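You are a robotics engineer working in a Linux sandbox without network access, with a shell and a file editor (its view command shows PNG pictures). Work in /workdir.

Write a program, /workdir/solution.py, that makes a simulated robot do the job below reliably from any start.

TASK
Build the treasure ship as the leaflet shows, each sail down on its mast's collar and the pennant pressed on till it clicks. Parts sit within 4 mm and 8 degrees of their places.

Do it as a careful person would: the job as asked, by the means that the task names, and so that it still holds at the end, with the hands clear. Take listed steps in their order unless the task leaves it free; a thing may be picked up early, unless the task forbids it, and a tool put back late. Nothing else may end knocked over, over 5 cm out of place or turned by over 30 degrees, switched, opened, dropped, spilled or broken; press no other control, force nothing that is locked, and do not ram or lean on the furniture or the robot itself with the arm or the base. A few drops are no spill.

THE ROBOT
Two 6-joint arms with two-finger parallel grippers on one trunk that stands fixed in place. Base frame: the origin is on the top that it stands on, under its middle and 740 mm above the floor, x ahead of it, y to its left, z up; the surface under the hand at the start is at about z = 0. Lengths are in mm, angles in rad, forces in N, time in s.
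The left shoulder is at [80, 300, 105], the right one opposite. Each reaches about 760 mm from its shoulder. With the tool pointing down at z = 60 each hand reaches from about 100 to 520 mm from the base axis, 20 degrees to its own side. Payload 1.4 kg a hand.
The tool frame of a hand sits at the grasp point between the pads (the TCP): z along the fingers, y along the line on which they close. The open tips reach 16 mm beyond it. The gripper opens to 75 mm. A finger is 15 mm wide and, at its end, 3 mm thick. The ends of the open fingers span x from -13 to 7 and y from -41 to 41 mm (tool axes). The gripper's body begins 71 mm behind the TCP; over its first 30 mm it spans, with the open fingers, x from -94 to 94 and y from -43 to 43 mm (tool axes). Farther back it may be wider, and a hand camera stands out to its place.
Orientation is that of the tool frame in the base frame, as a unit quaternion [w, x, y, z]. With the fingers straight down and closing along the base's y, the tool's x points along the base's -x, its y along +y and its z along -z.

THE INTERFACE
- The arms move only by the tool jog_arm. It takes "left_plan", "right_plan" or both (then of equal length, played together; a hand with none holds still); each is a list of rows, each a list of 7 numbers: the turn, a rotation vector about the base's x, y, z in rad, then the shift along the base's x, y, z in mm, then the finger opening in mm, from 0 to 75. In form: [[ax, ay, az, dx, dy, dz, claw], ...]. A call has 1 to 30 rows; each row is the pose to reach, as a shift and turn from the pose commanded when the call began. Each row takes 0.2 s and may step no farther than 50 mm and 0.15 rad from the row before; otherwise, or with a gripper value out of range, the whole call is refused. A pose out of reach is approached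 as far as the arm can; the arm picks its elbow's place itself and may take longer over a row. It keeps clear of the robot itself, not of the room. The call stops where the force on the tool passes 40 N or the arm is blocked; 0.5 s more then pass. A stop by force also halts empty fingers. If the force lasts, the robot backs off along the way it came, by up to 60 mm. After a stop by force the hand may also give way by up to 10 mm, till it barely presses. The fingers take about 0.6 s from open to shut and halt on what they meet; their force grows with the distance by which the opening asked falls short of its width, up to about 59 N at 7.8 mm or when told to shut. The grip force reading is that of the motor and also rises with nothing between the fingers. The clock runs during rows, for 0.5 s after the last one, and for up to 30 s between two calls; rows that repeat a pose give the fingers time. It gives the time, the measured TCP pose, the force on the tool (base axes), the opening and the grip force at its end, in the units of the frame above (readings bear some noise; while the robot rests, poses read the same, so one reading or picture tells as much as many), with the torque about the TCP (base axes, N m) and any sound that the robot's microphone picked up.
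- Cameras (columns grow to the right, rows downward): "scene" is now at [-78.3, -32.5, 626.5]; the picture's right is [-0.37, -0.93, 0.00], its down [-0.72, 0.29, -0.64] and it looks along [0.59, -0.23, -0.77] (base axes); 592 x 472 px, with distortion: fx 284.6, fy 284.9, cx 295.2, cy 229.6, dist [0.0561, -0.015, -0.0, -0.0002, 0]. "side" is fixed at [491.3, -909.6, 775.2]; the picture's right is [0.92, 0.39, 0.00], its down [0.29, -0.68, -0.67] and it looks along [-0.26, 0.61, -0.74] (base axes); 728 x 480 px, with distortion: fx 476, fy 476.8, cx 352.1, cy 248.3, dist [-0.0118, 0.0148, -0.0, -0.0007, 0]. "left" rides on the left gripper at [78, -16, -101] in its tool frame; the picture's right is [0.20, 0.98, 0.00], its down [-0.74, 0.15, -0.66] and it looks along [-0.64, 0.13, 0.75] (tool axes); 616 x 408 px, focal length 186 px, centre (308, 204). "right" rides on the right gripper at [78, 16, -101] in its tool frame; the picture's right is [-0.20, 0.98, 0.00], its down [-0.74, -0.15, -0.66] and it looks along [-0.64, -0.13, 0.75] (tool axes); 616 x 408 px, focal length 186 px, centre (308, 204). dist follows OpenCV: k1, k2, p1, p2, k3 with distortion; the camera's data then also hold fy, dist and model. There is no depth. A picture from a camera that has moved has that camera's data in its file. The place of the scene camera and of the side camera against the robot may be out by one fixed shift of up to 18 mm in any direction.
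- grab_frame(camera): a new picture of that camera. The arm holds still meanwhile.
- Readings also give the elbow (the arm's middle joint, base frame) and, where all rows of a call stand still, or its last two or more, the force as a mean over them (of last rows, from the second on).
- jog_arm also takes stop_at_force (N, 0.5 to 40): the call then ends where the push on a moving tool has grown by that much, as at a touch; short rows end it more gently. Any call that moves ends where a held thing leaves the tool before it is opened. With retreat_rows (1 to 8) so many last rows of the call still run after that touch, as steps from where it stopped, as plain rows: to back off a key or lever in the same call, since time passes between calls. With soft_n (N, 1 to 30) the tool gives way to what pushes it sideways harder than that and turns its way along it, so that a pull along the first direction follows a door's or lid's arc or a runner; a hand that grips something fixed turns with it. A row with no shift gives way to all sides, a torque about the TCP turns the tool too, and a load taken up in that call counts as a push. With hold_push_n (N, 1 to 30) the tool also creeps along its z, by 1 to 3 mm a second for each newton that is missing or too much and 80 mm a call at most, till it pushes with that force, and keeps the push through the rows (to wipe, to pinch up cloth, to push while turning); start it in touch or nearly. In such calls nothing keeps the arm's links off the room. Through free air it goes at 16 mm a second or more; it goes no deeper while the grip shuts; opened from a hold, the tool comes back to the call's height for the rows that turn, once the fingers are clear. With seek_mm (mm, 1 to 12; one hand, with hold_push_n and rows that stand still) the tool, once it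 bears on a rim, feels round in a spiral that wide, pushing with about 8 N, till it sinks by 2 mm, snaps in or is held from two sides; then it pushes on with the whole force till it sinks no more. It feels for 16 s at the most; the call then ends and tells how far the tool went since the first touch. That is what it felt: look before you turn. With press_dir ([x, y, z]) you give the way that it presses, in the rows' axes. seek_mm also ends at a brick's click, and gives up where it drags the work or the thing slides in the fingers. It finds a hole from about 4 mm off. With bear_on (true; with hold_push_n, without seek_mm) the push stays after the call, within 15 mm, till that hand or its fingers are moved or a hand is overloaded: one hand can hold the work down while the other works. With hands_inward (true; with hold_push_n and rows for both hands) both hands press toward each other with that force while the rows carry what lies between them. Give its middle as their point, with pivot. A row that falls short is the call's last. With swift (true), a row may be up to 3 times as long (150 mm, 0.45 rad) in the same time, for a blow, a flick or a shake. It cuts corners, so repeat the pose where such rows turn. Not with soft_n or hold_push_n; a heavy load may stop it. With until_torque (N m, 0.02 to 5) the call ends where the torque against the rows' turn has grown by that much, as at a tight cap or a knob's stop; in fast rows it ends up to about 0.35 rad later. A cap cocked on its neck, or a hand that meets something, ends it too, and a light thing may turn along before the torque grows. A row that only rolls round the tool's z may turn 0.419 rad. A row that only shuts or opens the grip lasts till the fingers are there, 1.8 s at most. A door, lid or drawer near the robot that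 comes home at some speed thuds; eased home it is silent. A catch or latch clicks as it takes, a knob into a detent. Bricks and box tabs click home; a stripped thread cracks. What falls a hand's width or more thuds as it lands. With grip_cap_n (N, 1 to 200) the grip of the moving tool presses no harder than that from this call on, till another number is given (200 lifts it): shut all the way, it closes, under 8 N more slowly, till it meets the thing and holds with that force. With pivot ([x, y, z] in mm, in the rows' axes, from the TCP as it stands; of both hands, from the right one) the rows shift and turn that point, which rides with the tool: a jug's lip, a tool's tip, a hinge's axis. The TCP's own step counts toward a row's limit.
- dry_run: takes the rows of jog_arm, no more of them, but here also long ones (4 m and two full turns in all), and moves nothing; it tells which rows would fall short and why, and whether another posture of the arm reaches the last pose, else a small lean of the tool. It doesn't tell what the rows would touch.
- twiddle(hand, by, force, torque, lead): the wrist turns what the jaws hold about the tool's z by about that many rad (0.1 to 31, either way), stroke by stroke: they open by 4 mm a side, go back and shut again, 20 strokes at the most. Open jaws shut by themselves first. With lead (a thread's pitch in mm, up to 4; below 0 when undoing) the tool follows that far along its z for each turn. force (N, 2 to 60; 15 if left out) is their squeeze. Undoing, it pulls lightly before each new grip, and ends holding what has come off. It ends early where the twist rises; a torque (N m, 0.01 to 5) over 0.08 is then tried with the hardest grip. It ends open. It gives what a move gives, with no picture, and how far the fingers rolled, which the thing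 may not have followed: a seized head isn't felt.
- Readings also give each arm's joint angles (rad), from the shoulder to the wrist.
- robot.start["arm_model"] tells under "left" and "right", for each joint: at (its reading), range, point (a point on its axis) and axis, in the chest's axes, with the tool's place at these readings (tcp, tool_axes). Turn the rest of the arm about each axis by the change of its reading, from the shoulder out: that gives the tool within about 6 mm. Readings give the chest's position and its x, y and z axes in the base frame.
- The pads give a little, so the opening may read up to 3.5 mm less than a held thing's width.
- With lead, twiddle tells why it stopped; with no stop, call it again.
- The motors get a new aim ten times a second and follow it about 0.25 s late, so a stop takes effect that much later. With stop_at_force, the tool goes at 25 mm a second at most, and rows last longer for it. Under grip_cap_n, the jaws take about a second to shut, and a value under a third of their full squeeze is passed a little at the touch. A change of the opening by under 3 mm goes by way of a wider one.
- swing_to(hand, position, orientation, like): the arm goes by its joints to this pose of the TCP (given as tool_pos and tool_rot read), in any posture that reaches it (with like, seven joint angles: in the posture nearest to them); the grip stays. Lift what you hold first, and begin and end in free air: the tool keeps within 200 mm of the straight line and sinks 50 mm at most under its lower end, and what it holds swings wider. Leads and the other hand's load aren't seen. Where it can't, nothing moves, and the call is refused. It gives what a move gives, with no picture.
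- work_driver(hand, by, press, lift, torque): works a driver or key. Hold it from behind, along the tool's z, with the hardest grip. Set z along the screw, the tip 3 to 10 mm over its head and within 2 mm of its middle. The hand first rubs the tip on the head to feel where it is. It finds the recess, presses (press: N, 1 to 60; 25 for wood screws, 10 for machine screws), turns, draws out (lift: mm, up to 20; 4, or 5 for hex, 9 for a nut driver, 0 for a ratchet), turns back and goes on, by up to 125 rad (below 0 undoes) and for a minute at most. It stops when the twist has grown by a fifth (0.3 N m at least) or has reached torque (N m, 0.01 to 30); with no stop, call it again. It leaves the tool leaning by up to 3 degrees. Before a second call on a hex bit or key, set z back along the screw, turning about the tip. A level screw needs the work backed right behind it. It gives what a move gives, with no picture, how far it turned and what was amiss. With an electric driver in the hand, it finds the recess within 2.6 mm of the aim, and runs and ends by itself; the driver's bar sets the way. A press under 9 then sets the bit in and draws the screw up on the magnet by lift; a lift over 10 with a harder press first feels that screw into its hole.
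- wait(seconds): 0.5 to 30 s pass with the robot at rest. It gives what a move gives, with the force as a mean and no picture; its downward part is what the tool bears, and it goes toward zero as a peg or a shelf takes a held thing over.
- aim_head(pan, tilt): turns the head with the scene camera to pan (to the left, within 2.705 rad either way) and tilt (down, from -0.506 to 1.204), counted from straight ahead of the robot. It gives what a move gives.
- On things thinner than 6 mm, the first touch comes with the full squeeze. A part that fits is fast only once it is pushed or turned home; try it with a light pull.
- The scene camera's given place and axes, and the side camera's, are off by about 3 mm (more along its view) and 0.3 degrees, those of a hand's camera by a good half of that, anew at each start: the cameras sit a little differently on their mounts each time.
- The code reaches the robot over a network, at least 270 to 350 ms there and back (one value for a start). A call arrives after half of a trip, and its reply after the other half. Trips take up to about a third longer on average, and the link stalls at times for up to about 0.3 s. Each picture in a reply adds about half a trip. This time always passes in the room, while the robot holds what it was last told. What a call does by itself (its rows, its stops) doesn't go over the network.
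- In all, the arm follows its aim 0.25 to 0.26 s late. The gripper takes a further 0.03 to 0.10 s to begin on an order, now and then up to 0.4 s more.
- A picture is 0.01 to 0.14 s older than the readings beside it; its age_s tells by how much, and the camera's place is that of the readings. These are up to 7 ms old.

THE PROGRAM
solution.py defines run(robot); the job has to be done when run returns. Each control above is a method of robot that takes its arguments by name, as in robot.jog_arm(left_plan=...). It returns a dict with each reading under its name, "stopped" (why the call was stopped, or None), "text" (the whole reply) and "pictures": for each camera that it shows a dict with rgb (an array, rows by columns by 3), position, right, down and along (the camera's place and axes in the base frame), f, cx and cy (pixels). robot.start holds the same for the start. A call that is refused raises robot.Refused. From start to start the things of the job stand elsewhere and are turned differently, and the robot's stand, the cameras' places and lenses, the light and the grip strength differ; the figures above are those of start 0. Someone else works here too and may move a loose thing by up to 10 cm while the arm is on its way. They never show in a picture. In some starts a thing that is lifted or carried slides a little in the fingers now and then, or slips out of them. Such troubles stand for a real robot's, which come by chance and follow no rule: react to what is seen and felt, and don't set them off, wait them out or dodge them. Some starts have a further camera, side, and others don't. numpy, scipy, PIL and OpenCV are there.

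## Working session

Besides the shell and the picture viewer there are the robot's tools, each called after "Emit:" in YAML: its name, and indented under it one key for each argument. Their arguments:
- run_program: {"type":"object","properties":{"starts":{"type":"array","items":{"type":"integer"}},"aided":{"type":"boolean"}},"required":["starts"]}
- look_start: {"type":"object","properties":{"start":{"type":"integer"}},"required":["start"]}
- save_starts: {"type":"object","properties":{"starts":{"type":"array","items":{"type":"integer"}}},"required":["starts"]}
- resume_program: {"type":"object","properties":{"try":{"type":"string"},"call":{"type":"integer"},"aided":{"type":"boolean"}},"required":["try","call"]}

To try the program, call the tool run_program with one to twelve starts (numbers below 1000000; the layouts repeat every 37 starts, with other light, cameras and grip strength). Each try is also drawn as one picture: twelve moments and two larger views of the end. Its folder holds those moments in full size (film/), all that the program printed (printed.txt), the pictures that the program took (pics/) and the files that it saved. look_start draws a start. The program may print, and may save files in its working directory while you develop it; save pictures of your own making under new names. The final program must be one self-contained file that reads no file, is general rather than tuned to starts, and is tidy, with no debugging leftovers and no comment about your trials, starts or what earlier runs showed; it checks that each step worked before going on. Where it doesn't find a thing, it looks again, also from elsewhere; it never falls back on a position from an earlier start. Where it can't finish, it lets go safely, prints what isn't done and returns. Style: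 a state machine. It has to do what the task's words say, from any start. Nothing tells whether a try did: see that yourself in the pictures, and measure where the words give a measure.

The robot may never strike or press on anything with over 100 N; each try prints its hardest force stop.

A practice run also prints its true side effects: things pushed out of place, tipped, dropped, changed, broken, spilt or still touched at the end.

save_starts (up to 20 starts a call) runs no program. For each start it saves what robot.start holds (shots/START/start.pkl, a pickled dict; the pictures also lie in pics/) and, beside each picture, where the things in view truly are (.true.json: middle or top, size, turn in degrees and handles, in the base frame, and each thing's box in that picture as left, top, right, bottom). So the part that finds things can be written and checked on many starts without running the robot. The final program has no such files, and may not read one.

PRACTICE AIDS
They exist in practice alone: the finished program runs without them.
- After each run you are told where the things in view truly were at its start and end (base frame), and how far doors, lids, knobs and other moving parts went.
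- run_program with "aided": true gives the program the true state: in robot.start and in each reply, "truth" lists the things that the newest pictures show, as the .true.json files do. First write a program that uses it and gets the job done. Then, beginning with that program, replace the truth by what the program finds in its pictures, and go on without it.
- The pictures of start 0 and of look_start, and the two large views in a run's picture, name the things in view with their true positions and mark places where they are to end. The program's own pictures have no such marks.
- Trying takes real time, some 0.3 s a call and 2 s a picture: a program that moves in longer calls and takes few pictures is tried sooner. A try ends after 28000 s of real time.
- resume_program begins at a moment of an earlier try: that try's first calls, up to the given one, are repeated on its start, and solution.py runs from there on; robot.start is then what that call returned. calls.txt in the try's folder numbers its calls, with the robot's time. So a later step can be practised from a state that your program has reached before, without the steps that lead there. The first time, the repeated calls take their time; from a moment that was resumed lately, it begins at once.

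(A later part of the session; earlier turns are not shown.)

```bash
cd /workdir; cat src/60_grasps* src/70_rig*; cat devbuild.sh
```

```text
# --------------------------------------------------------------------------
# Grasps, and what it costs to use them at a pose.
# --------------------------------------------------------------------------

STAND_OFF, LIFT, HOVER = 50.0, 35.0, 16.0
PLAY_TO_TAKE, PLAY_TO_LEAVE = 9.0, 5.0
PAD_SPOTS = ((-3.2, 3, 0.2), (-1.5, 10, 0.6), (3.8, 13.2, 3), (-5, 13.2, 3))  # x and z on the pad, and the cost of holding there
Grasps = namedtuple("Grasps", "poses widths costs")


@functools.lru_cache(maxsize=None)
def grasps_of(kind):
    """Tool poses in the part's frame: from all round each pinch, wherever the fingers meet nothing else of it."""
    found = []
    points = np.vstack([kind.shape.points, kind.shape.skin])
    for pinch, sign, (pad_x, pad_z, cost) in itertools.product(kind.pinches, (1, -1), PAD_SPOTS):
        closing = sign * np.asarray(pinch.axis)
        from_above = make_pose(pinch.point, np.transpose([np.cross(closing, -Z), closing, -Z]))
        poses = from_above @ turn(1, np.arange(24) * 15 * DEG) @ shift(-pad_x, 0, -pad_z)
        x, y, z = np.moveaxis(apply(inverse(poses), points), -1, 0)
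        in_finger = (np.abs(y) > pinch.width / 2 + 0.5) & (z < 17) & (x < FINGER_EDGE + 2) & (x > finger_section(z)[0] - 2)
        too_deep = (z < -44) | ((z < 24 - STAND_OFF) & (np.abs(x) < 14))
        found += [(pose, pinch.width, pinch.cost + cost) for pose in poses[~(in_finger | too_deep).any(1)]]
    return Grasps(*(np.array(column) for column in zip(*found)))


def opening_for(width, play):
    return min(WIDE_OPEN, width + 2 * play)


def closing_hand(side, width, play):
    """The balls of the open hand, and of its fingers' ends on their way to a part."""
    hands = [hand_balls(side, opening) for opening in np.linspace(opening_for(width, play), width, int(play / 5) + 2)]
    return np.vstack(hands[:1] + [hand[hand[:, 2] > 0] for hand in hands[1:]])


def clearance_costs(space, joints):
    """The cost of passing through stages of joint angles, one column to a candidate, so near to things."""
    costs = np.full(joints.shape[1], np.inf)
    slim = np.flatnonzero(space.hand[:, 3] < 5)
    for first in range(0, len(costs), 150):
        batch = first + np.flatnonzero(space.gap(joints[0, first:first + 150]) > -0.5)
        if len(batch):
            gaps = space.gaps(joints[:, batch]).min(0)
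            tips, body = gaps[:, slim].min(1), np.delete(gaps, slim, axis=1).min(1)
            costs[batch] = np.where((tips > -0.5) & (body > 2.5), 4 / np.maximum(tips + 1, 0.5) + 16 / np.maximum(body, 1), np.inf)
    return costs


def grasp_costs(arm, grasps, poses, obstacles, rise, play, watched, surcharge=0.0):
    """For each grasp of a part that may have any of some poses: its least cost, and the index of that pose.

    The hand has to get there along its fingers and to rise from there; the camera should see the watched point.
    """
    side, tools = arm.side, poses @ grasps.poses[:, None]
    joints, room = arm.solve(tools)
    lowest = (tools[..., 2, :3] @ hand_balls(side, 20)[-21:, :3].T).min(-1) + tools[..., 2, 3]
    costs = 0.25 / np.maximum(room, 0.1) + 1.5 * (1 + tools[..., 2, 2]) + 0.4 * joints[..., 4] ** 2 + grasps.costs[:, None] + surcharge
    costs[(room < 0.1) | (tools[..., 2, 2] > 0.3) | (lowest < 15)] = np.inf
    for width in np.unique(grasps.widths):
        tried = np.isfinite(costs) & (grasps.widths == width)[:, None]
        if not tried.any():
            continue
        at = tools[tried]
        stages = np.array([at, at @ shift(0, 0, -STAND_OFF / 2), at @ shift(0, 0, -STAND_OFF)]
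                          + [shift(0, 0, height) @ at for height in np.linspace(0, rise, int(rise / 36) + 2)[1:]])
        joints, room = arm.solve(stages)
        smooth = (room.min(0) > 0.1) & (np.abs(joints - joints[0]).max((0, 2)) < 0.9)
        extra, hand = np.full(len(at), np.inf), closing_hand(side, width, play)
        extra[smooth] = clearance_costs(Space(arm, hand, obstacles), joints[:, smooth])
        cameras = stages[-1] @ camera_mount(side)
        local = apply(inverse(cameras), watched)
        sight_lines = np.insert(np.linspace(cameras[:, :3, 3], watched, 9)[1:-1], 3, 0, axis=-1)
        extra += np.clip(6 * (np.abs(local[:, 1]) / np.maximum(local[:, 2], 1) - 0.9), 0, 3)
        extra += (np.maximum(14 - ball_gaps(carried(stages, hand), GUARDED_BALLS).min((0, 2)), 0) / 5) ** 2
        costs[tried] += extra + 1.5 * (shape_gaps(sight_lines, obstacles).min(0) < 2)
    return costs.min(1), costs.argmin(1)
# --------------------------------------------------------------------------
# The robot at work: moving its arms and looking at things that it knows.
# --------------------------------------------------------------------------

# Friction holds each joint anywhere within this band about its command; a fading shake frees it.
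FRICTION_BAND = np.array([6, 13, -14, 10, 6, 7]) * 1e-3
SETTLE, WIGGLE = np.linspace(2.0, 0.5, 9), np.linspace(2.0, 0.8, 6)
STIFFNESS = np.array([80, 80, 80, 10, 10, 10]) * 1e3  # N mm / rad
TOOL_JITTER = spread(1.4, 1.4, 0.4, 0.4)
READY_ERROR = 3.0  # How far the tool is from where it is read while the arm stands ready; elsewhere it is more.
RAISED, FOLDED = np.array([0, -0.25, 1.5, 1.3, 0, 0]), np.array([0, -0.45, 1.33, 1.3, 0, 0])
SEEN, GONE = 0.45, 0.22  # Qualities of a fit.
SQUARED_UP = np.diag([0.7, 0.4, 0.7, 0.5 * DEG, 0.8 * DEG, 0.5 * DEG]) ** 2
SLIP = np.diag([3.5, 0.15, 3.5, 0.5 * DEG, 6 * DEG, 0.5 * DEG]) ** 2
TRUST = 0.01  # The weight of a picture of a thing in the hand.
Grip = namedtuple("Grip", "local doubt unsure")  # How a thing was last known to sit in the hand.


class Setback(Exception):
    """A step didn't work, perhaps because a thing isn't as believed. Its weight counts toward giving the step up."""

    def __init__(self, text, thing=None, weight=1):
        super().__init__(text)
        self.thing, self.weight = thing, weight


class Blocked(Setback):
    """An arm met something that wasn't foreseen."""


class Balked(Blocked):
    """The robot itself kept an arm from a pose."""


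class Unseen(Setback):
    def __init__(self, thing):
        super().__init__(f"the {thing.kind.name} isn't seen where it should be", thing)


class Lost(Setback):
    """A part has to be sought anew."""


class Dropped(Lost):
    def __init__(self, thing):
        super().__init__(f"the {thing.kind.name} has got away from the fingers", thing)


class Thing(Node):
    """A part or a fixture. Its play is how far a knock or a slip may move it between two looks."""

    def __init__(self, kind):
        super().__init__(np.eye(4))
        self.kind, self.shape, self.play, self.taken_from = kind, kind.shape, np.zeros((6, 6)), []

    @property
    def middle(self):
        return apply(self.pose, self.shape.middle)


def resting_doubt(kind, pose, up, tilt):
    """The doubt of a thing that may slide and turn where it rests; only parts may also rise and lean."""
    spin = 0.01 if kind.folds == Kind.ROUND and lean(pose) < 0.3 else 250 / kind.shape.radius
    rock = 1.0 if kind.pinches else 0.01
    foot = np.r_[apply(pose, kind.shape.middle)[:2], apply(pose, kind.shape.corners)[:, 2].min()]
    return about(foot, pose, spread(4, up * rock, tilt * rock, spin))


class Arm:
    def __init__(self, side, belief, reply):
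        self.side, self.belief, self.held, self.grip, self.casts = side, belief, None, None, []
        foot = belief.reset(Node(shift(arm_base(side))), spread(35, 12, 0.3, 0.1))
        self.linkage = belief.reset(Linkage(side, foot), Linkage.DOUBT)
        self.tool = belief.reset(Node(np.eye(4), self.linkage), TOOL_JITTER)
        axes = in_base_axes(camera_mount(side))
        self.camera = belief.reset(Node(camera_mount(side), self.tool), axes @ spread(1.5, 3.5, 0.2, 0.2) @ axes.T)
        self.read(reply)
        doubt, ready_place = belief.doubt(self.linkage, World), np.diag([READY_ERROR ** -2] * 3 + [0] * 3)
        belief.learn(self.linkage, World, doubt, self.linkage.pose, np.linalg.inv(np.linalg.inv(doubt) + ready_place))
        self.aim, self.sag = self.linkage.joints, np.zeros(6)
        self.command, self.opening = forward(side, self.aim), min(self.width, WIDE_OPEN)

    def read(self, reply):
        w, x, y, z = reply[self.side + "_tool_rot"]
        self.read_pose(make_pose(reply[self.side + "_tool_pos"], Rotation.from_quat([x, y, z, w]).as_matrix()))
        self.width = reply[self.side + "_grip_width"]

    def read_pose(self, pose):
        joints = solve_joints(self.side, pose)
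        self.belief.fade(self.tool, math.exp(-norm((joints - self.linkage.joints) * JOINT_WEIGHTS) / 300), TOOL_JITTER)
        self.linkage.read(joints)

    @property
    def joints(self):
        """The joint angles of a faultless arm with the tool where it truly is."""
        return solve_joints(self.side, self.tool.pose)

    def solve(self, poses):
        """The joint angles for tool poses, and the room that they leave both in truth and as read.

        The arm's control gets unsteady where it reads the elbow as much straighter than it is, and with the wrist over the foot.
        """
        joints, read = solve_joints(self.side, poses), self.linkage.joints_for(poses) - self.linkage.errors[:6]
        steady = (read[..., 2] - STRETCHED) / (joints[..., 2] - STRETCHED + 1e-6) - 0.58
        outward = norm((poses @ inverse(TOOL))[..., :2, 3] - arm_base(self.side)[:2]) / 150 - 0.4
        return joints, np.minimum.reduce([joint_room(joints), joint_room(read), steady, outward])

    def aim_for(self, pose):
        return self.linkage.reading_for(pose @ inverse(self.tool.local)) - self.sag

    def rows(self, poses):
        return [np.r_[np.roll(difference(pose, self.command), 3), self.opening].tolist() for pose in poses]

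    def gripper(self):
        return gripper_shape(round(self.width / 2) * 2), self.tool.pose

    def hand(self):
        load = carried(self.held.local, self.held.kind.balls) if self.held else NO_BALLS
        return np.vstack([hand_balls(self.side, max(self.opening, self.width)), load])

    def balls(self, joints=None):
        frames = link_frames(self.side, self.joints if joints is None else joints)
        return np.vstack([link_balls(frames), carried(frames[-1], self.hand())])


def eased(start, end, count):
    """So many points from start to end, closer together at both."""
    pace = np.minimum(np.minimum(np.arange(1, count + 1), np.arange(count, 0, -1)), 3)
    return start + np.outer(np.cumsum(pace) / pace.sum(), end - start)


def unwound(rows):
    """Rows whose turn goes on past half a circle instead of jumping to the other way round."""
    rows = np.array(rows)
    for before, turned in zip(rows[:, :3], rows[1:, :3]):
        if before @ turned < -4:
            turned -= 2 * math.pi * unit(turned)
    return rows.tolist()


class Rig:
    def __init__(self, robot):
        self.robot, self.belief, self.heard, self.chance = robot, Belief(), "", np.random.default_rng(0)
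        self.things, self.unexplored, self.table = [], [], None
        self.landmarks = {}  # From the end of the survey on: how well the hull and each tray were last seen.
        self.barriers = [block(72, 200, 16, shift(arm_base(side))) for side in SIDES]
        self.arms = {side: Arm(side, self.belief, robot.start) for side in SIDES}

    def other(self, arm):
        return next(other for other in self.arms.values() if other is not arm)

    def obstacles(self, *ignored):
        return self.bodies(*ignored) + self.barriers

    def bodies(self, *ignored):
        return [(thing.shape, thing.pose) for thing in self.things if thing not in ignored]

    def space(self, arm):
        return Space(arm, arm.hand(), self.obstacles(arm.held) + self.unexplored, self.other(arm).balls() + (0, 0, 0, 15))

    def stands(self, kind):
        """The trays' pegs, holes or slots that keep a kind upright: the tray, the way in, and the pose there."""
        return [(tray, stand, tray.pose @ shift(stand.seat)) for tray in self.things for stand in STANDS
                if stand.kind is kind and stand.bearer == tray.kind.name]

    def stand_at(self, kind, pose):
        return next((found for found in self.stands(kind) if norm((found[2] - pose)[:3, 3]) < 8 and lean(pose) < 0.3), None)

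    def note_resting(self, thing, pose):
        """Take a thing as resting at about this pose. Beside a rim, a part may lean on that or stand on either side of it."""
        thing.local, thing.parent, thing.play = pose, World, resting_doubt(thing.kind, pose, 1.0, 3.5)
        stand, skin = self.stand_at(thing.kind, pose), np.maximum(apply(pose, thing.shape.skin), (-np.inf, -np.inf, TRAY_FLOOR + 6))
        propped = not stand and shape_gaps(np.insert(skin, 3, 0, axis=1), self.bodies(thing)).min() < 5
        self.belief.reset(thing, resting_doubt(thing.kind, pose, *((4.5, 5.0) if propped else (0.25, 0.8))))
        if thing not in self.things:
            self.things.append(thing)
        if stand and thing.kind is RUDDER:
            self.note_seated(thing, stand[0], shift(stand[1].seat))
            thing.play = 0.02 * thing.play

    def note_held(self, thing, arm, grasp):
        """Take a thing as held. The pads have squared it up; it may yet slide along them and turn between them."""
        error = difference(inverse(arm.tool.pose) @ thing.pose @ grasp, np.eye(4))
        thing.local, thing.parent = nudged(np.eye(4), error * (1, 0, 1, 0, 1, 0)) @ inverse(grasp), arm.tool
        thing.play, axes = about(np.zeros(3), thing.local, SLIP), in_base_axes(thing.local)
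        rolled = axes @ spread(0, 0, 0, 7 * (thing.kind is PENNANT)) @ axes.T
        arm.held, arm.grip = thing, Grip(thing.local, about(np.zeros(3), thing.local, SQUARED_UP) + rolled, thing.kind in (PENNANT, RUDDER))
        self.belief.reset(thing, arm.grip.doubt)

    def note_seated(self, thing, bearer, seat):
        """Take a thing as sitting in its seat, where a mast may lean and what sits on a mast may swing."""
        thing.local, thing.parent = seat, bearer
        if thing.kind in MASTS:
            thing.play = about(apply(seat, 12 * Z), seat, spread(0.3, 0.1, 1.5, 0.01))
        else:
            thing.play = spread(0.5, 0.5, *((0.2, 0.01) if thing.kind is BARREL else (1.2, 7) if thing.kind.vanes else (1.0, 1.5)))
        self.belief.reset(thing, thing.play)

    def play(self, arm, aims, shakes=(), **options):
        """Go through joint aims, one to a row, leading them against friction; the last are shaken by so many friction bands."""
        joints, plain = np.array(aims), len(aims) - len(shakes)
        joints[:plain] += 0.6 * np.abs(FRICTION_BAND) * np.tanh(np.diff(joints[:plain], axis=0, prepend=[arm.aim]) / 0.002)
        joints[plain:] += np.outer(np.multiply(shakes, (-1) ** np.arange(len(shakes))), FRICTION_BAND)
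        poses = [arm.command]
        for pose in forward(arm.side, np.vstack([joints, aims[-1]]).clip(JOINT_LOW, JOINT_HIGH)):
            step = difference(pose, poses[-1])
            count = int(max(norm(step[:3]) / 49, norm(step[3:]) / 0.145)) + 1
            poses += [nudged(poses[-1], step * (i + 1) / count) for i in range(count)]
        for first in range(1, len(poses), 30):
            chunk = poses[first:first + 30]
            reply = self.robot.jog_arm(**{arm.side + "_plan": arm.rows(chunk)}, **options)
            self.heard += reply["text"]
            self.belief.fade(arm.tool, 0.98, TOOL_JITTER)
            arm.read(reply)
            arm.command, arm.aim = chunk[-1], aims[-1]
            balked = "out of reach" in reply["text"]
            if balked or reply["stopped"]:
                arm.aim = arm.linkage.joints
                arm.command = forward(arm.side, arm.aim)
            if arm.held and (arm.width < 1 or "left the tool" in reply["text"]):
                thing, arm.held = arm.held, None
                raise Dropped(thing)
            if reply["stopped"]:
                raise Blocked(f"the {arm.side} arm stopped: {reply['stopped']}")
            if balked:
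                raise Balked(f"the {arm.side} arm fell short")

    def glide(self, arm, pose, pace=12.0, shakes=()):
        """Move the tool in a straight line, by so many mm a row, then shake it to rest as hard as there is room for."""
        start, aim = forward(arm.side, arm.aim), arm.aim_for(pose)
        step = difference(forward(arm.side, aim), start)
        count = int(max(norm(step[:3]), 150 * norm(step[3:])) / pace) + 1
        aims = [solve_joints(arm.side, nudged(start, step * i / count)) for i in range(1, count)]
        try:
            self.play(arm, aims + [aim] * max(1, len(shakes)), shakes)
        except Balked:
            if not len(shakes):
                raise
            self.glide(arm, pose, pace, shakes[4:])

    def settle(self, arm, pose, *things):
        """Glide to a pose in free air, look at things from there, and note how far the arm sags."""
        self.glide(arm, pose, 7, SETTLE)
        seen = self.look(arm, *things)
        arm.sag += 0.35 * (np.clip(arm.linkage.joints - arm.aim, -0.012, 0.012) - arm.sag)
        note("sag", (arm.linkage.joints - arm.aim) * 1e3)  # dev
        return seen

    def press(self, arm, newtons):
        """Press what an arm holds straight down from where it is; with no force, ease off."""
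        joints = arm.linkage.joints
        wrench = -newtons * np.r_[Z, np.cross(arm.held.pose[:3, 3] - arm.tool.pose[:3, 3], Z)]
        aim = joints - arm.sag + wrench @ jacobian(arm.side, joints) / STIFFNESS
        self.play(arm, [*np.linspace(arm.aim, aim, 4)[1:]] + [aim] * 5, WIGGLE)

    def check_landmarks(self):
        for thing, quality in self.landmarks.items():
            if quality < GONE:
                raise Unseen(thing)

    def leeway(self, arm, pose, opening):
        """The share of some sidesteps from a pose that the robot would allow; None if it won't let the hand so near to itself at all.

        A dry run goes by the fingers as they stand, so they are set first.
        """
        hand = hand_balls(arm.side, opening)
        if Space(arm, hand, []).gaps_to_robot(arm.aim_for(pose))[0].min() > 75:
            return 1.0
        self.park(self.other(arm), arm.solve(pose)[0])
        if opening > arm.opening:
            self.park(arm)
        if opening != arm.opening:
            self.set_fingers(arm, opening)
        approach = [arm.aim_for(tool) for tool in (pose @ shift(0, 0, -STAND_OFF), pose, shift(0, 0, LIFT) @ pose)]
        sidesteps = [arm.aim_for(shift(aside) @ pose) for radius in (4, 8) for aside in level(circle(radius, corners=4), -0.4 * radius)]
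        route = Space(arm, hand, [], self.other(arm).balls()).path(arm.aim, approach[0], 28, self.chance) or [arm.aim, approach[0]]
        aims = np.vstack([np.linspace(a, b, 19 // (len(route) - 1) + 1)[1:] for a, b in zip(route, route[1:])] + approach + sidesteps)
        text = self.robot.dry_run(**{arm.side + "_plan": unwound(arm.rows(forward(arm.side, aims)))})["text"]
        short = re.search(r"fall short: row (\d+)", text)
        refused = len(aims) + 1 - int(short[1]) if short else 0
        return 1 - refused / len(sidesteps) if refused <= len(sidesteps) else None

    def travel(self, arm, joints):
        """Go round all that stands in the way."""
        self.check_landmarks()
        space = self.space(arm)
        route = next(filter(None, (space.path(arm.joints, joints, margin, self.chance) for margin in (28, 14, 8))), None)
        if route is None:
            raise Setback(f"no free way for the {arm.side} arm")
        self.follow(arm, route)

    def follow(self, arm, route):
        aims = []
        for start, end in zip(route, route[1:]):
            poses = forward(arm.side, np.linspace(start, end, 9))
            steps = np.array([difference(b, a) for a, b in zip(poses, poses[1:])])
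            count = int(8 * max(norm(steps[:, :3]).max() / 40, norm(steps[:, 3:]).max() / 0.135)) + 3
            aims += [arm.aim_for(pose) for pose in forward(arm.side, eased(start, end, count))]
        try:
            self.play(arm, aims)
        except Blocked:
            reached = norm((aims - arm.aim) * JOINT_WEIGHTS).argmin()
            ahead = forward(arm.side, aims[min(reached + 2, len(aims) - 1)])
            self.play(arm, aims[max(reached - 1, 0)::-1])
            self.unexplored.append(block(20, 20, 20, ahead))
            raise

    def reach(self, arm, pose):
        """Get the other arm out of the way, then travel to a pose."""
        joints, room = arm.solve(pose)
        self.park(self.other(arm), joints)
        if room < 0.02 or self.space(arm).gap(joints) < -4:
            raise Setback(f"the {arm.side} hand can't get there")
        self.travel(arm, joints)

    def park(self, arm, goal=None, widest=1.3):
        """Raise an arm and swing it as far aside as the table goes, clear of the other arm and of that one's goal."""
        swings, other = np.outer(np.linspace(widest, 0.1, 9), np.eye(6)[0] * SIDES[arm.side]), self.other(arm)
        postures, hand = np.vstack([RAISED + swings, FOLDED + swings]), np.vstack([hand_balls(arm.side, WIDE_OPEN), arm.hand()])
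        to_room = np.minimum(Space(arm, hand, self.barriers).gap(postures), 25)
        to_other = np.minimum(Space(arm, hand, [], np.vstack([other.balls(), other.balls(goal)]) + (0, 0, 0, 40)).gaps(postures), 25)
        parked = postures[(to_room + to_other.mean(1) + 0.1 * to_other.min(1)).argmax()]
        if np.abs(arm.joints - parked).max() > 0.15:
            self.travel(arm, parked)

    def set_fingers(self, arm, opening, **options):
        arm.opening = opening
        self.play(arm, [arm.aim], **options)

    def hand_view(self, arm):
        view = View(self.robot.grab_frame(camera=arm.side)["pictures"][arm.side])
        arm.read_pose(view.pose @ inverse(camera_mount(arm.side)))
        view.pose = arm.camera.pose
        arm.casts.append(0.8 * view.cast_at(apply(arm.tool.pose, arm.gripper()[0].skin), "any"))
        view.balance(np.median(arm.casts, axis=0))
        return view

    def screens(self, *ignored):
        """All that may hide something from a camera."""
        return self.bodies(*ignored) + [arm.gripper() for arm in self.arms.values()]

    def look(self, arm, *things, view=None):
        """Measure the landmarks near a hand's camera, then these things; gives how well each of them was seen."""
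        view = view or self.hand_view(arm)
        near = [thing for kind in LANDMARKS for thing in self.things if thing.kind is kind
                and norm((thing.middle - view.eye)[:2]) < 150 + view.pose[2, 3]]
        found = {thing: self.measure_held(view, arm) if thing is arm.held else self.measure(view, arm.camera, thing)
                 for thing in dict.fromkeys(near + list(things))}
        self.landmarks.update({thing: found[thing] for thing in near if thing in self.landmarks and not math.isnan(found[thing])})
        dev_look(self, arm, view, found)  # dev
        return [found[thing] for thing in things]

    def measure(self, view, camera, thing):
        """Fit a thing to a view and learn from it. Gives the quality of the fit, or nan where too little shows."""
        view.pose, screens = camera.pose, self.screens(thing)
        doubt = self.belief.doubt(thing, camera) + sighting_slack(view.eye, thing.pose, thing.shape)
        axes, chosen = in_base_axes(thing.parent.pose), None
        for share in (0.003, 1.0, 6.0):
            wider = doubt + share * axes @ thing.play @ axes.T
            sighting = fit_shape(view, thing.shape, thing.pose, wider, screens)
            if chosen is None or sighting.quality > chosen[0].quality + 0.07:
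                chosen = sighting, share, wider
            if sighting.count == 0 or sighting.quality > (0.8 if share < 1 and thing.kind.pinches else 0.62):
                break
        sighting, share, wider = chosen
        if sighting.count < (20 if thing.kind.pinches else 90):
            return math.nan
        quality = sighting.quality - (0.015 * share if thing.kind.pinches else 0.15 * min(share, 1))
        if quality >= SEEN:
            self.belief.loosen(thing, share * thing.play)
            self.belief.learn(thing, camera, wider, sighting.pose, sighting.covariance)
        DEV['share'][thing] = share  # dev
        return quality

    def measure_held(self, view, arm):
        """Fit what a hand holds to its own camera's view. All such views err alike, so each replaces the last."""
        thing, grip, axes, chosen = arm.held, arm.grip, in_base_axes(arm.tool.pose), None
        view.pose, thing.local = arm.camera.pose, grip.local
        for share in (0.03, 1.0, 6.0):
            doubt = axes @ (grip.doubt + share * thing.play) @ axes.T
            sighting = fit_shape(view, thing.shape, thing.pose, doubt, self.screens(thing))
            if chosen is None or sighting.quality + sighting.telltale > 1.2 * (chosen.quality + chosen.telltale) + 0.04:
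                chosen, evidence = sighting, Evidence(sighting, thing.pose, doubt, TRUST)
            if sighting.count == 0 or sighting.quality + sighting.telltale > 1.45:
                break
        if chosen.count < 20:
            return math.nan
        if chosen.quality >= SEEN:
            firm, slid = (evidence.weighed(axes @ (grip.doubt + share * thing.play) @ axes.T) for share in (0, 1.5))
            slipped = slid[0] > firm[0] + 1.5
            DEV['odds'] = slid[0] - firm[0]; DEV['share'][thing] = float(slipped)  # dev
            _, step, doubt = slid if slipped else firm
            thing.move(axes.T @ step)
            self.belief.reset(thing, axes.T @ doubt @ axes)
            if slipped:
                arm.grip = Grip(thing.local, axes.T @ doubt @ axes, True)
        return chosen.quality

    def calibrate_camera(self, arm):
        """Find out from the fingers in its picture how a hand's camera sits on its mount."""
        view = self.hand_view(arm)
        doubt = self.belief.doubt(arm.tool, arm.camera) + spread(0.2, 0.2, 0.2, 0.2)
        sighting = fit_shape(view, gripper_shape(round(arm.width)), arm.tool.pose, doubt)
        if sighting.quality >= SEEN:
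            self.belief.learn(arm.tool, arm.camera, doubt, sighting.pose, sighting.covariance)
        note("fingers", arm.side, sighting.quality, difference(arm.camera.local, camera_mount(arm.side))[:3])  # dev
        return sighting.quality >= SEEN
#!/bin/bash
cd /workdir; (for f in src/*.py; do cat $f; echo; echo; done; cat dev/hooks.py) > solution.py
```

```bash
cd /workdir; cat src/80_plans.py src/85_handling.py; grep -n DEV_CAP dev/hooks.py
```

```text
# --------------------------------------------------------------------------
# Plans: which hand takes a part how, and where it is laid down to be taken anew.
# --------------------------------------------------------------------------

# One carry of a part, from one pose to another with one grasp; the last one ends in its seat.
Move = namedtuple("Move", "arm thing grasp width source target last")
# A place for a part, and the fingers' play there. By hand and grasp: its best pose, the cost of holding it so, and whether the robot has agreed.
Station = namedtuple("Station", "play poses costs agreed")


def reluctance(tools, shunned):
    """The cost of turning the tool in about the same way as when it didn't work."""
    return sum(2.5 * ((tools[..., :3, :3] * tool[:3, :3]).sum((-1, -2)) > 2.85) for tool in shunned)


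def lie_apart(thing, pose, other):
    return norm(apply(pose, thing.shape.corners) - apply(other, thing.shape.corners)).max() > 16


def free_spots(rig, thing):
    """Level places with room around them: one for each hand, and two that both reach."""
    places = table_places(rig.table, 20)
    places[:, 2] = floor_heights(rig, places)
    reach = 2 * min(thing.shape.radius, 40) + 24
    patches = places[:, None] + level(np.vstack([circle(reach, corners=12), circle(reach / 2, corners=6)]), 4)
    even = (floor_heights(rig, patches.reshape(-1, 3)).reshape(len(places), -1) == places[:, 2:]).all(1)
    bare = shape_gaps(np.insert(patches, 3, 0, axis=-1), rig.obstacles(thing)).min(1) > 3
    places = places[even & bare & (places[:, 2] < DECK)]
    above = np.insert(places + 60 * Z, 3, 15, axis=1)
    crowd = np.vstack([FIXED_BALLS] + [carried(other.pose, other.kind.balls) for other in rig.things if other is not thing])
    room = np.minimum(ball_gaps(above, crowd[crowd[:, 2] > 18]), 100)
    left, right = (norm(places - arm_base(side)) for side in SIDES)
    spots = []
    for strain in (np.abs(left - 320), np.abs(right - 320)) + (np.maximum(np.abs(left - 300), np.abs(right - 300)),) * 2:
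        taken = sum(norm(places - spot) < 60 for spot in spots)
        spots += list(places[np.argsort((strain / 80) ** 2 + 200 / np.maximum(room, 1) + 9 * taken)[:1]])
    return spots


def layovers(rig, thing, lying):
    """Poses in which a part can be left for a while, each with a cost for the risk that it falls over or is no better off."""
    kind, obstacles = thing.kind, rig.obstacles(thing)
    rests = kind.rests[1:] if lying else kind.rests[:kind not in (RUDDER, LARGE_SAIL) + MASTS]
    berths = [(spot, rest, 1.0 * (kind in SAILS)) for spot in free_spots(rig, thing) for rest in rests]
    berths += [(place[:3, 3], np.eye(4), 0.0) for _, _, place in rig.stands(kind) if not lying and kind is not RUDDER]
    balls = kind.balls[norm(kind.balls[:, :3] * (1, 1, 0.5)) > 14]
    return [(pose, risk + 4 * sum(not lie_apart(thing, pose, earlier) for earlier in thing.taken_from)) for spot, rest, risk in berths
            for pose in shift(spot) @ turn(2, np.arange(0, 360 / (kind.folds if lean(rest) < 0.1 else 1), 30) * DEG) @ rest
            if shape_gaps(carried(shift(0, 0, 9) @ pose, balls), obstacles).min() > 1]


class Planner:
    """Finds the cheapest chain of moves that brings one part to its seat, or, if more is to be built first, to a place to wait."""

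    PER_MOVE, GOOD_ENOUGH, AWKWARD, CRAMPED = 3.0, 14.0, 7.5, 12.0
    TWISTS, OFF_CENTRE = np.array([10, -10, 18, -18]) * DEG, 18.0

    def __init__(self, rig, thing, step, seat, shunned, built_first=()):
        self.rig, self.thing, self.grasps, self.shunned = rig, thing, grasps_of(thing.kind), shunned
        self.arms, self.built_first, self.layovers = list(rig.arms.values()), list(built_first), []
        self.starts = [self.start(thing.pose, 0.0, LIFT if thing.parent is World else step.clear + HOVER)]
        swings = swings_of(rig, thing, seat)
        seats = (seat @ turn(2, swings)[:, None] @ thing.kind.symmetries).reshape(-1, 4, 4)
        self.end = self.station(seats, step.clear + HOVER, PLAY_TO_LEAVE, apply(seat, step.entries[0] * Z), 0.8 * np.abs(swings))

    def station(self, poses, rise, play, watched, surcharge, later=True, aside=0.0):
        grasps = self.grasps._replace(poses=self.grasps.poses @ shift(0, aside, 0))
        obstacles = self.rig.obstacles(self.thing) + self.built_first * later
        costs, picks = zip(*(grasp_costs(arm, grasps, poses, obstacles, rise, play + abs(aside), watched, surcharge) for arm in self.arms))
        return Station(play + abs(aside), poses[np.array(picks)] @ grasps.poses @ inverse(self.grasps.poses), np.array(costs), set())

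    def layover(self, pose, risk):
        return self.station(pose @ self.thing.kind.symmetries, LIFT, PLAY_TO_TAKE, apply(pose, self.thing.shape.middle), risk)

    def start(self, pose, risk, rise=LIFT, aside=0.0):
        poses = pose @ self.thing.kind.symmetries
        tools = poses @ self.grasps.poses[:, None]
        surcharge = risk + reluctance(tools, self.shunned)
        if aside:
            leverage = (tools @ shift(0, 0, 16))[..., 2, 3] - apply(pose, self.thing.shape.corners)[:, 2].min()
            surcharge += np.where((leverage < 15) & (self.grasps.widths[:, None] < 25), 0.3 * leverage, np.inf)
        return self.station(poses, rise, PLAY_TO_TAKE, self.thing.middle, surcharge, False, aside)

    def awkward_starts(self):
        """A part that is hard to get at may be taken askew or off centre: the fingers turn or draw it as they shut."""
        thing = self.thing
        askew = shift(thing.middle) @ turn(2, self.TWISTS) @ shift(-thing.middle) @ thing.pose
        return [self.start(pose, 3 + 5 * abs(twist) + abs(aside) / 9, aside=aside)
                for pose, twist in [(thing.pose, 0), *zip(askew, self.TWISTS)]
                for aside in (0, self.OFF_CENTRE, -self.OFF_CENTRE) if twist or aside]

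    def cheapest(self):
        """The cost of the cheapest chain over the stations known so far, and both ends of each move, with its hand and grasp."""
        stations, first = [self.end] + self.layovers + self.starts, 1 + len(self.layovers)
        costs = np.array([station.costs.ravel() for station in stations])
        between = np.array([(costs[:, usable] + row[usable]).min(1, initial=np.inf) for row, usable in zip(costs, np.isfinite(costs))])
        between[first:] = np.inf
        if self.built_first:
            between[0, first:] = np.inf
        totals, onward = dijkstra(between + self.PER_MOVE, indices=0, return_predecessors=True)
        here, ends = first + totals[first:].argmin(), []
        while onward[here] >= 0:
            index = np.unravel_index((costs[here] + costs[onward[here]]).argmin(), self.end.costs.shape)
            here, ends = onward[here], ends + [(stations[here], index), (stations[onward[here]], index)]
        return totals[first:].min(), ends

    def is_agreed(self, station, index):
        """Whether the robot would let a hand hold the part so, at the cost reckoned with; if not, its like lose favour too."""
        if index in station.agreed:
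            return True
        station.agreed.add(index)
        hand, grasp = index
        opening = opening_for(self.grasps.widths[grasp], station.play)
        leeway = self.rig.leeway(self.arms[hand], station.poses[index] @ self.grasps.poses[grasp], opening)
        if leeway != 1:
            station.costs[hand] += 0.2
            station.costs[index] += np.inf if leeway is None else self.CRAMPED * (1 - leeway)
        return leeway == 1

    def best(self):
        """The first move of the best chain, or None. More stations are worked out only where they may pay."""
        detours = [(False, self.GOOD_ENOUGH), (True, 3 * self.GOOD_ENOUGH)]
        while True:
            cost, ends = self.cheapest()
            to_take = min(station.costs.min() for station in self.starts)
            if len(self.starts) == 1 and to_take > self.AWKWARD and self.thing.parent is World:
                self.starts += self.awkward_starts()
            elif detours and cost > detours[0][1] and np.isfinite(to_take):
                self.layovers += [self.layover(*layover) for layover in layovers(self.rig, self.thing, detours.pop(0)[0])]
            elif not ends:
                return None
            elif all(self.is_agreed(*end) for end in ends):
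                (source, (hand, grasp)), (target, _) = ends[:2]
                note("chain", cost, len(ends) // 2)  # dev
                return Move(self.arms[hand], self.thing, self.grasps.poses[grasp], self.grasps.widths[grasp],
                            source.poses[hand, grasp], target.poses[hand, grasp], target is self.end)


def plan_move(rig, things, step, seat, shunned):
    """The next move toward a step, with whichever of these parts is handiest."""
    planners = sorted((Planner(rig, thing, step, seat, shunned) for thing in things), key=lambda planner: planner.cheapest()[0])
    move = next(filter(None, (planner.best() for planner in planners)), None)
    if move is None:
        raise Lost(f"no way to bring the {step.name} to its place", things[0], 3)
    return move


def seat_of(step, hull):
    bearers = [other for other in STEPS if other.name == step.bearer]
    return (seat_of(bearers[0], hull) if bearers else hull.pose) @ shift(step.seat)


def plan_early_move(rig, thing, step, hull, shunned):
    """A move that brings a part out of a place where the ship would be in the way by the time of its step; else None."""
    earlier = STEPS[:STEPS.index(step)]
    built = [(other.kind.shape, seat_of(other, hull)) for other in earlier]
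    obstacles = built + rig.obstacles(thing, *(part for part in rig.things if any(part.kind is other.kind for other in earlier)))
    poses = thing.pose @ thing.kind.symmetries
    costs = [grasp_costs(arm, grasps_of(thing.kind), poses, obstacles, LIFT, PLAY_TO_TAKE, thing.middle)[0] for arm in rig.arms.values()]
    return Planner(rig, thing, step, seat_of(step, hull), shunned, built).best() if np.isfinite(costs).sum() <= 2 else None


def place_to_leave(rig, arm, source, shunned):
    """Where an arm can lay down what it holds, as it holds it: at a free spot, or else where it came from."""
    thing = arm.held
    choices, grasps = [(16.0, source)], Grasps(inverse(thing.local)[None], np.array([arm.width]), np.zeros(1))
    for pose, risk in layovers(rig, thing, lying=False) + layovers(rig, thing, lying=True):
        poses = pose @ thing.kind.symmetries
        costs, picks = grasp_costs(arm, grasps, shift(0, 0, 3) @ poses, rig.obstacles(thing), LIFT, PLAY_TO_LEAVE, pose[:3, 3])
        choices.append((costs[0] + risk + 16 * (lean(pose) > lean(source) + 0.3), poses[picks[0]]))
    return min(choices, key=lambda choice: choice[0] + sum(20 * (norm((choice[1] - pose)[:2, 3]) < 30) for pose in shunned))[1]


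# A push round a mast: the arm, the tool's axes, the point of the sail that the fingertips keep to, and how far it goes.
Stroke = namedtuple("Stroke", "cost arm axes point angle")
RUN_UP, STROKE_STEP = 20 * DEG, 5 * DEG


def stroke_tools(pose, axes, point, angles):
    return shift(apply(pose @ turn(2, angles), point)) @ axes @ shift(0, 0, -11)


def strokes(rig, thing, pose, angle):
    """The ways in which shut fingers can swing a sail or the pennant by this angle or some of it, each with its cost."""
    way, run_up = np.sign(angle), round(RUN_UP / STROKE_STEP)
    angles = way * STROKE_STEP * np.arange(-run_up, abs(angle) / STROKE_STEP + 2)[:, None]
    swung = inverse(pose @ turn(2, np.where(angles * way > 0, angles, 0)))
    azimuth, pitch, roll = np.mgrid[0:360:30, 10:80:20, -90:91:30].reshape(3, -1) * DEG
    axes = tool_pose(np.zeros(3), azimuth, pitch) @ turn(2, roll)
    for (rank, vane), aside, arm in itertools.product(enumerate(thing.kind.vanes), (5.0, 8.0), rig.arms.values()):
        point = vane + way * aside * Y
        space = Space(arm, hand_balls(arm.side, 0), rig.obstacles(thing))
        usable = axes[arm.solve(stroke_tools(pose, axes, point, angles[:run_up + 2]))[1].min(0) > 0.12]
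        for chosen in usable:
            tools = stroke_tools(pose, chosen, point, angles) @ shift(np.outer((0, -0.5, -1), STAND_OFF * Z))
            balls = carried(swung @ tools, space.hand)
            own = thing.shape.distance(balls[..., :3].reshape(-1, 3)).reshape(balls.shape[:-1]) - balls[..., 3]
            if own[0].min() < 5:
                continue
            joints, room = arm.solve(tools)
            gaps = np.where((room > 0.12) & (own.min(-1) > -2.5), space.gap(joints), -1).min(1)
            count = np.cumprod(gaps > 4).sum()
            if count > run_up + 1:
                covered = min(abs(angle), abs(angles[count - 1, 0]))
                cost = 3 * (abs(angle) - covered) + (count < len(angles)) + 15 / gaps[:count].min() + 0.2 / room[:count].min()
                yield Stroke(cost + 0.6 * rank, arm, chosen, point, way * covered)


def plan_stroke(rig, thing, shunned):
    choices = strokes(rig, thing, thing.pose, -heading(thing.local))
    return min(choices, key=lambda stroke: stroke.cost + reluctance(stroke.axes, shunned), default=None)


def swings_of(rig, thing, seat):
    """By how much a part may be turned as it goes in, since it can be swung round afterwards."""
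    swings = [0.0]
    for step in (20 * DEG, -20 * DEG) if thing.kind in SAILS else ():
        for swing in step * np.arange(1, 7):
            if all(stroke.angle != -step for stroke in strokes(rig, thing, seat @ turn(2, swing), -step)):
                break
            swings.append(swing)
    return np.array(swings)
# --------------------------------------------------------------------------
# Handling: taking a part, fitting it, laying it down, swinging it round a mast.
# --------------------------------------------------------------------------

GRIP = 32.0
POISE, LAG = 5.5, 4.2  # Heights in mm: over an entry while lining up, and behind the command once a part bears on something.
FEELERS = ((0, 0), (0, 0), (1, 0), (-1, 0), (0, 1), (0, -1), (2, 0), (-2, 0), (3, 0), (-3, 0))  # Along and across the line of sight.


def back_off(rig, arm):
    rig.glide(arm, arm.tool.pose @ shift(0, 0, -STAND_OFF), 8)


def let_go(rig, arm):
    arm.held = None
    rig.set_fingers(arm, opening_for(arm.width, PLAY_TO_LEAVE))
    back_off(rig, arm)


def take(rig, move, rise):
    arm, thing, planned = move.arm, move.thing, move.thing.pose
    grasp = inverse(planned) @ move.source @ move.grasp
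    opening = arm.opening = opening_for(move.width, PLAY_TO_TAKE + norm(apply(move.source, thing.shape.middle) - thing.middle))
    rig.reach(arm, thing.pose @ grasp @ shift(0, 0, -STAND_OFF))
    if not rig.look(arm, thing)[0] >= SEEN:
        raise Unseen(thing)
    rig.check_landmarks()
    if lie_apart(thing, thing.pose, planned):
        raise Setback(f"the {thing.kind.name} has moved")
    standing_off = arm.tool.pose
    try:
        for back in (STAND_OFF - 8, 22, 0, 0, 0):
            if rig.settle(arm, thing.pose @ grasp @ shift(0, 0, -back), thing)[0] < SEEN - 0.12 or lie_apart(thing, thing.pose, planned):
                raise Unseen(thing)
            error = (inverse(arm.tool.pose) @ thing.pose @ grasp)[:3, 3]
            if norm(error) < 1.7:
                break
    except Setback as setback:
        rig.glide(arm, standing_off, 60 if isinstance(setback, Blocked) else 8)
        raise
    rig.set_fingers(arm, 0, grip_cap_n=GRIP)
    note("grasp", error, arm.width, move.width)  # dev
    if arm.width < max(1.0, move.width - 3.5) or arm.width > move.width + 3:
        rig.set_fingers(arm, max(opening, opening_for(arm.width, PLAY_TO_TAKE)))
        back_off(rig, arm)
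        raise Dropped(thing)
    thing.local = thing.local @ grasp @ inverse(move.grasp)
    thing.taken_from.append(planned)
    rig.note_held(thing, arm, move.grasp)
    rig.look(arm, thing)
    rig.glide(arm, shift(0, 0, rise + 4) @ arm.tool.pose, 6)
    rig.look(arm, thing)
    note("in hand", dd(thing.local, inverse(move.grasp)), arm.width)  # dev


def lower(rig, arm, seat, heights):
    """Lower a held part through heights over a seat till it bears on something; gives its height then."""
    thing = arm.held
    for height in heights:
        rig.glide(arm, shift(0, 0, height) @ seat @ inverse(thing.local), 3.5, WIGGLE)
        reached = thing.pose[2, 3] - seat[2, 3]
        note("lower", height, dd(thing.pose, seat))  # dev
        if reached - height > LAG:
            break
    return reached


class Fitting:
    """Puts a held part into its seat: lines it up by sight, feels whether it goes in, and tries beside if it doesn't."""

    def __init__(self, rig, arm, step, hull, bearer, yaw):
        self.rig, self.arm, self.thing, self.step, self.hull, self.bearer = rig, arm, arm.held, step, hull, bearer
        self.seat = shift(step.seat) @ turn(2, yaw)

    def line(self, entry, aside):
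        """The pose at the foot of the upright line on which the part passes an entry, so far aside."""
        first = self.step.entries[0]
        if entry == first:
            return shift(aside - first * Z) @ self.bearer.pose @ self.seat @ shift(first * Z)
        pose = self.hull.pose @ shift(self.bearer.local[:3, 3]) @ self.seat
        return nudged(pose, np.r_[0, 0, 0, np.cross(Z, aside) / (first - entry)])

    def poise(self, height, entry, aside):
        for _ in range(3):
            pose = shift(0, 0, height) @ self.line(entry, aside) @ inverse(self.thing.local)
            seen = self.rig.settle(self.arm, pose, self.hull, self.bearer, self.thing)
            for thing, quality, least in zip((self.hull, self.bearer), seen, (SEEN - 0.05, SEEN - 0.15)):
                if quality < least:
                    raise Unseen(thing)
            if self.arm.grip.unsure:
                self.look_across()
            error = difference(self.thing.pose, self.line(entry, aside))
            note("poise", height, error[:3], error[3:] / DEG)  # dev
            if norm(error[:2]) < (0.9 if height < entry + 10 else 3) and norm(error[3:]) < 1.5 * DEG:
                return

    def checkpoints(self, entry):
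        """The heights at which to feel whether the part is still going down, till just over the next entry."""
        end = next((lower_entry + POISE for lower_entry in self.step.entries if lower_entry < entry), None)
        heights = [entry - 7] + list(np.arange(entry - 14, (end or 0) + 3, -18))
        return heights + ([end] if end else [-6, -12])

    def look_across(self):
        """Let the other hand's camera see how the part sits in the fingers."""
        rig, arm, thing, other = self.rig, self.arm, self.thing, self.rig.other(self.arm)
        grip = arm.grip = arm.grip._replace(unsure=False)
        try:
            point_camera_at(rig, thing.shape, thing.pose, arms=[other], ignored=[thing], used=[arm.camera.pose[:3, 3]])
        except Setback:
            return
        arm.grip = grip._replace(doubt=grip.doubt + 0.5 * thing.play)
        own, across = (rig.look(looker, self.hull, self.bearer, thing)[2] for looker in (arm, other))
        arm.grip = Grip(thing.local, rig.belief.own_doubt(thing), False) if across >= SEEN else grip
        note("ACROSS", dd(arm.grip.local, grip.local))  # dev
        thing.local = arm.grip.local
        rig.park(other)
        if across < SEEN - 0.1 and not own > SEEN + 0.1:
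            raise Setback(f"the {thing.kind.name} isn't held as it should be")

    def tow(self):
        """If something lies under the rudder's blade, draw the hull ahead by the post; tells whether it did."""
        rig, arm, hull, thing = self.rig, self.arm, self.hull, self.thing
        ahead, start, ways = hull.pose[:3, 0], shift(0, 0, 9) @ hull.pose @ self.seat, np.arange(0, 33, 3)
        blades = carried(shift(np.outer(ways, ahead)) @ hull.pose @ self.seat, np.insert(RUDDER.shape.points, 3, 2.5, axis=1))
        clear = shape_gaps(blades, rig.bodies(hull, *(other for other in rig.things if other.parent is not World))).min(1) > 0
        if clear[0] or not clear.any():
            return False
        needed, pull, moved = ways[clear.argmax()], 0, 0
        while moved < needed and pull < moved + 32:
            rig.glide(arm, shift(pull * ahead) @ start @ inverse(thing.local), 2.5, WIGGLE)
            moved, pull = max(apply(inverse(start) @ thing.pose, 20 * Z)[0] - 1.5, 0), pull + 5
        rig.glide(arm, shift(moved * ahead) @ start @ inverse(thing.local), 2.5, WIGGLE)
        hull.local = shift(moved * ahead) @ hull.local
        rig.belief.loosen(hull, 0.3 * hull.play)
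        rig.look(arm, hull, thing)
        note("TOWED", needed, moved, pull)  # dev
        return True

    def has_clicked(self):
        return any(sound in self.rig.heard for sound in ("snap", "click"))

    def passes(self, entry):
        """Try to get the part past an entry, and after the last one home."""
        rig, arm, heights = self.rig, self.arm, self.checkpoints(entry)
        for attempt, (ahead, across) in enumerate(FEELERS):
            sight = unit(apply(self.line(entry, np.zeros(3)), self.step.clear * Z) - arm.camera.pose[:3, 3])
            forth = unit(sight * (1, 1, 0))
            aside = 1.5 * (ahead * forth + across * np.cross(Z, forth))
            self.poise(entry + POISE, entry, aside)
            reached = lower(rig, arm, self.line(entry, aside), heights)
            if self.thing.kind is RUDDER and self.hull.kind is HULL and 3.5 < reached < entry - 6 and self.tow():
                reached = lower(rig, arm, self.line(entry, aside), heights[1:])
            if self.thing.kind is PENNANT:
                for newtons in (5, 9, 14):
                    if not self.has_clicked() and -7 < reached < entry - 3:
                        rig.press(arm, newtons)
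                if self.has_clicked():
                    return True
            elif -7 < reached < max(heights[-1] + POISE + 4, min(entry / 2, 6)):
                return True
            note("BLOCKED", reached, entry)  # dev
            arm.grip = arm.grip._replace(unsure=attempt % 6 == 0)
            rig.glide(arm, shift(0, 0, entry + POISE + 3 - reached) @ arm.tool.pose, 5)
        return False

    def run(self):
        rig, arm, step, centred = self.rig, self.arm, self.step, np.zeros(3)
        rig.reach(arm, shift(0, 0, step.clear + HOVER) @ self.line(step.entries[0], centred) @ inverse(self.thing.local))
        if not rig.look(arm, self.hull, self.bearer, self.thing)[2] >= SEEN:
            arm.grip = arm.grip._replace(unsure=True)
        self.poise(step.clear + HOVER - 3, step.entries[0], centred)
        rig.heard = ""
        if not all(self.passes(entry) for entry in step.entries):
            raise Setback(f"the {step.name} doesn't go in", weight=2)
        rig.press(arm, 0)
        rig.note_seated(self.thing, self.bearer, shift(step.seat) if self.thing.kind in MASTS else self.seat)


def lay_down(rig, arm, pose):
    thing = arm.held
    if rig.stand_at(thing.kind, pose):
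        tray, stand, _ = rig.stand_at(thing.kind, pose)
        Fitting(rig, arm, stand, tray, tray, heading(pose) - heading(tray.pose)).run()
        rig.note_resting(thing, thing.pose)
    else:
        rig.reach(arm, shift(0, 0, LIFT) @ pose @ inverse(thing.local))
        rig.look(arm, thing)
        rig.settle(arm, shift(0, 0, HOVER) @ pose @ inverse(thing.local), thing)
        lower(rig, arm, pose, (2, -5, -10))
        rig.press(arm, 0)
        rig.note_resting(thing, shift(*(thing.pose - pose)[:2, 3], 0) @ pose)
    let_go(rig, arm)
    if not rig.look(arm, thing)[0] >= SEEN:
        raise Unseen(thing)


def set_down_here(rig, arm):
    """The last resort: lower a part onto whatever lies under it, and let go."""
    thing = arm.held
    height = apply(thing.pose, thing.shape.corners)[:, 2].min()
    lower(rig, arm, shift(0, 0, -height) @ thing.pose, np.arange(height - 8, -16, -8))
    rig.note_resting(thing, thing.pose)
    let_go(rig, arm)


def swing(rig, thing, stroke):
    """Push a sail or the pennant round its mast, the last bit by sight."""
    arm, way, goal = stroke.arm, np.sign(stroke.angle), heading(thing.local) + stroke.angle
    rig.set_fingers(arm, 0)
    rig.reach(arm, stroke_tools(thing.pose, stroke.axes, stroke.point, -way * RUN_UP) @ shift(0, 0, -STAND_OFF))
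    if rig.look(arm, thing.parent, thing)[1] < SEEN:
        raise Unseen(thing)
    for back in (STAND_OFF / 2, 0):
        rig.settle(arm, stroke_tools(thing.pose, stroke.axes, stroke.point, -way * RUN_UP) @ shift(0, 0, -back), thing.parent, thing)
    start, pushed = thing.pose, -RUN_UP
    further = RUN_UP + way * wrap(goal - heading(thing.local)) - 8 * DEG
    for _ in range(6):
        angles = np.linspace(pushed, pushed + further, int(abs(further) / STROKE_STEP) + 2)[1:]
        rig.play(arm, [arm.aim_for(tool) for tool in stroke_tools(start, stroke.axes, stroke.point, way * angles)])
        thing.local = thing.local @ turn(2, way * (max(angles[-1], 0) - max(pushed, 0)))
        rig.belief.loosen(thing, thing.play)
        seen = rig.look(arm, thing.parent, thing)[1]
        pushed, further = angles[-1], min(way * wrap(goal - heading(thing.local)), 10 * DEG)
        note("swung", pushed / DEG, heading(thing.local) / DEG)  # dev
        if further < 1.5 * DEG or not seen >= SEEN or pushed > abs(stroke.angle) + 15 * DEG:
            break
    rig.glide(arm, stroke_tools(start, stroke.axes, stroke.point, way * max(pushed - RUN_UP, -RUN_UP)), 4)
    back_off(rig, arm)
4:DEV_CAP=850
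13:            DEV['dry']=DEV.get('dry',0)+(n=='dry_run');assert DEV['n']-0.8*DEV['dry']<DEV_CAP,'cap'
```

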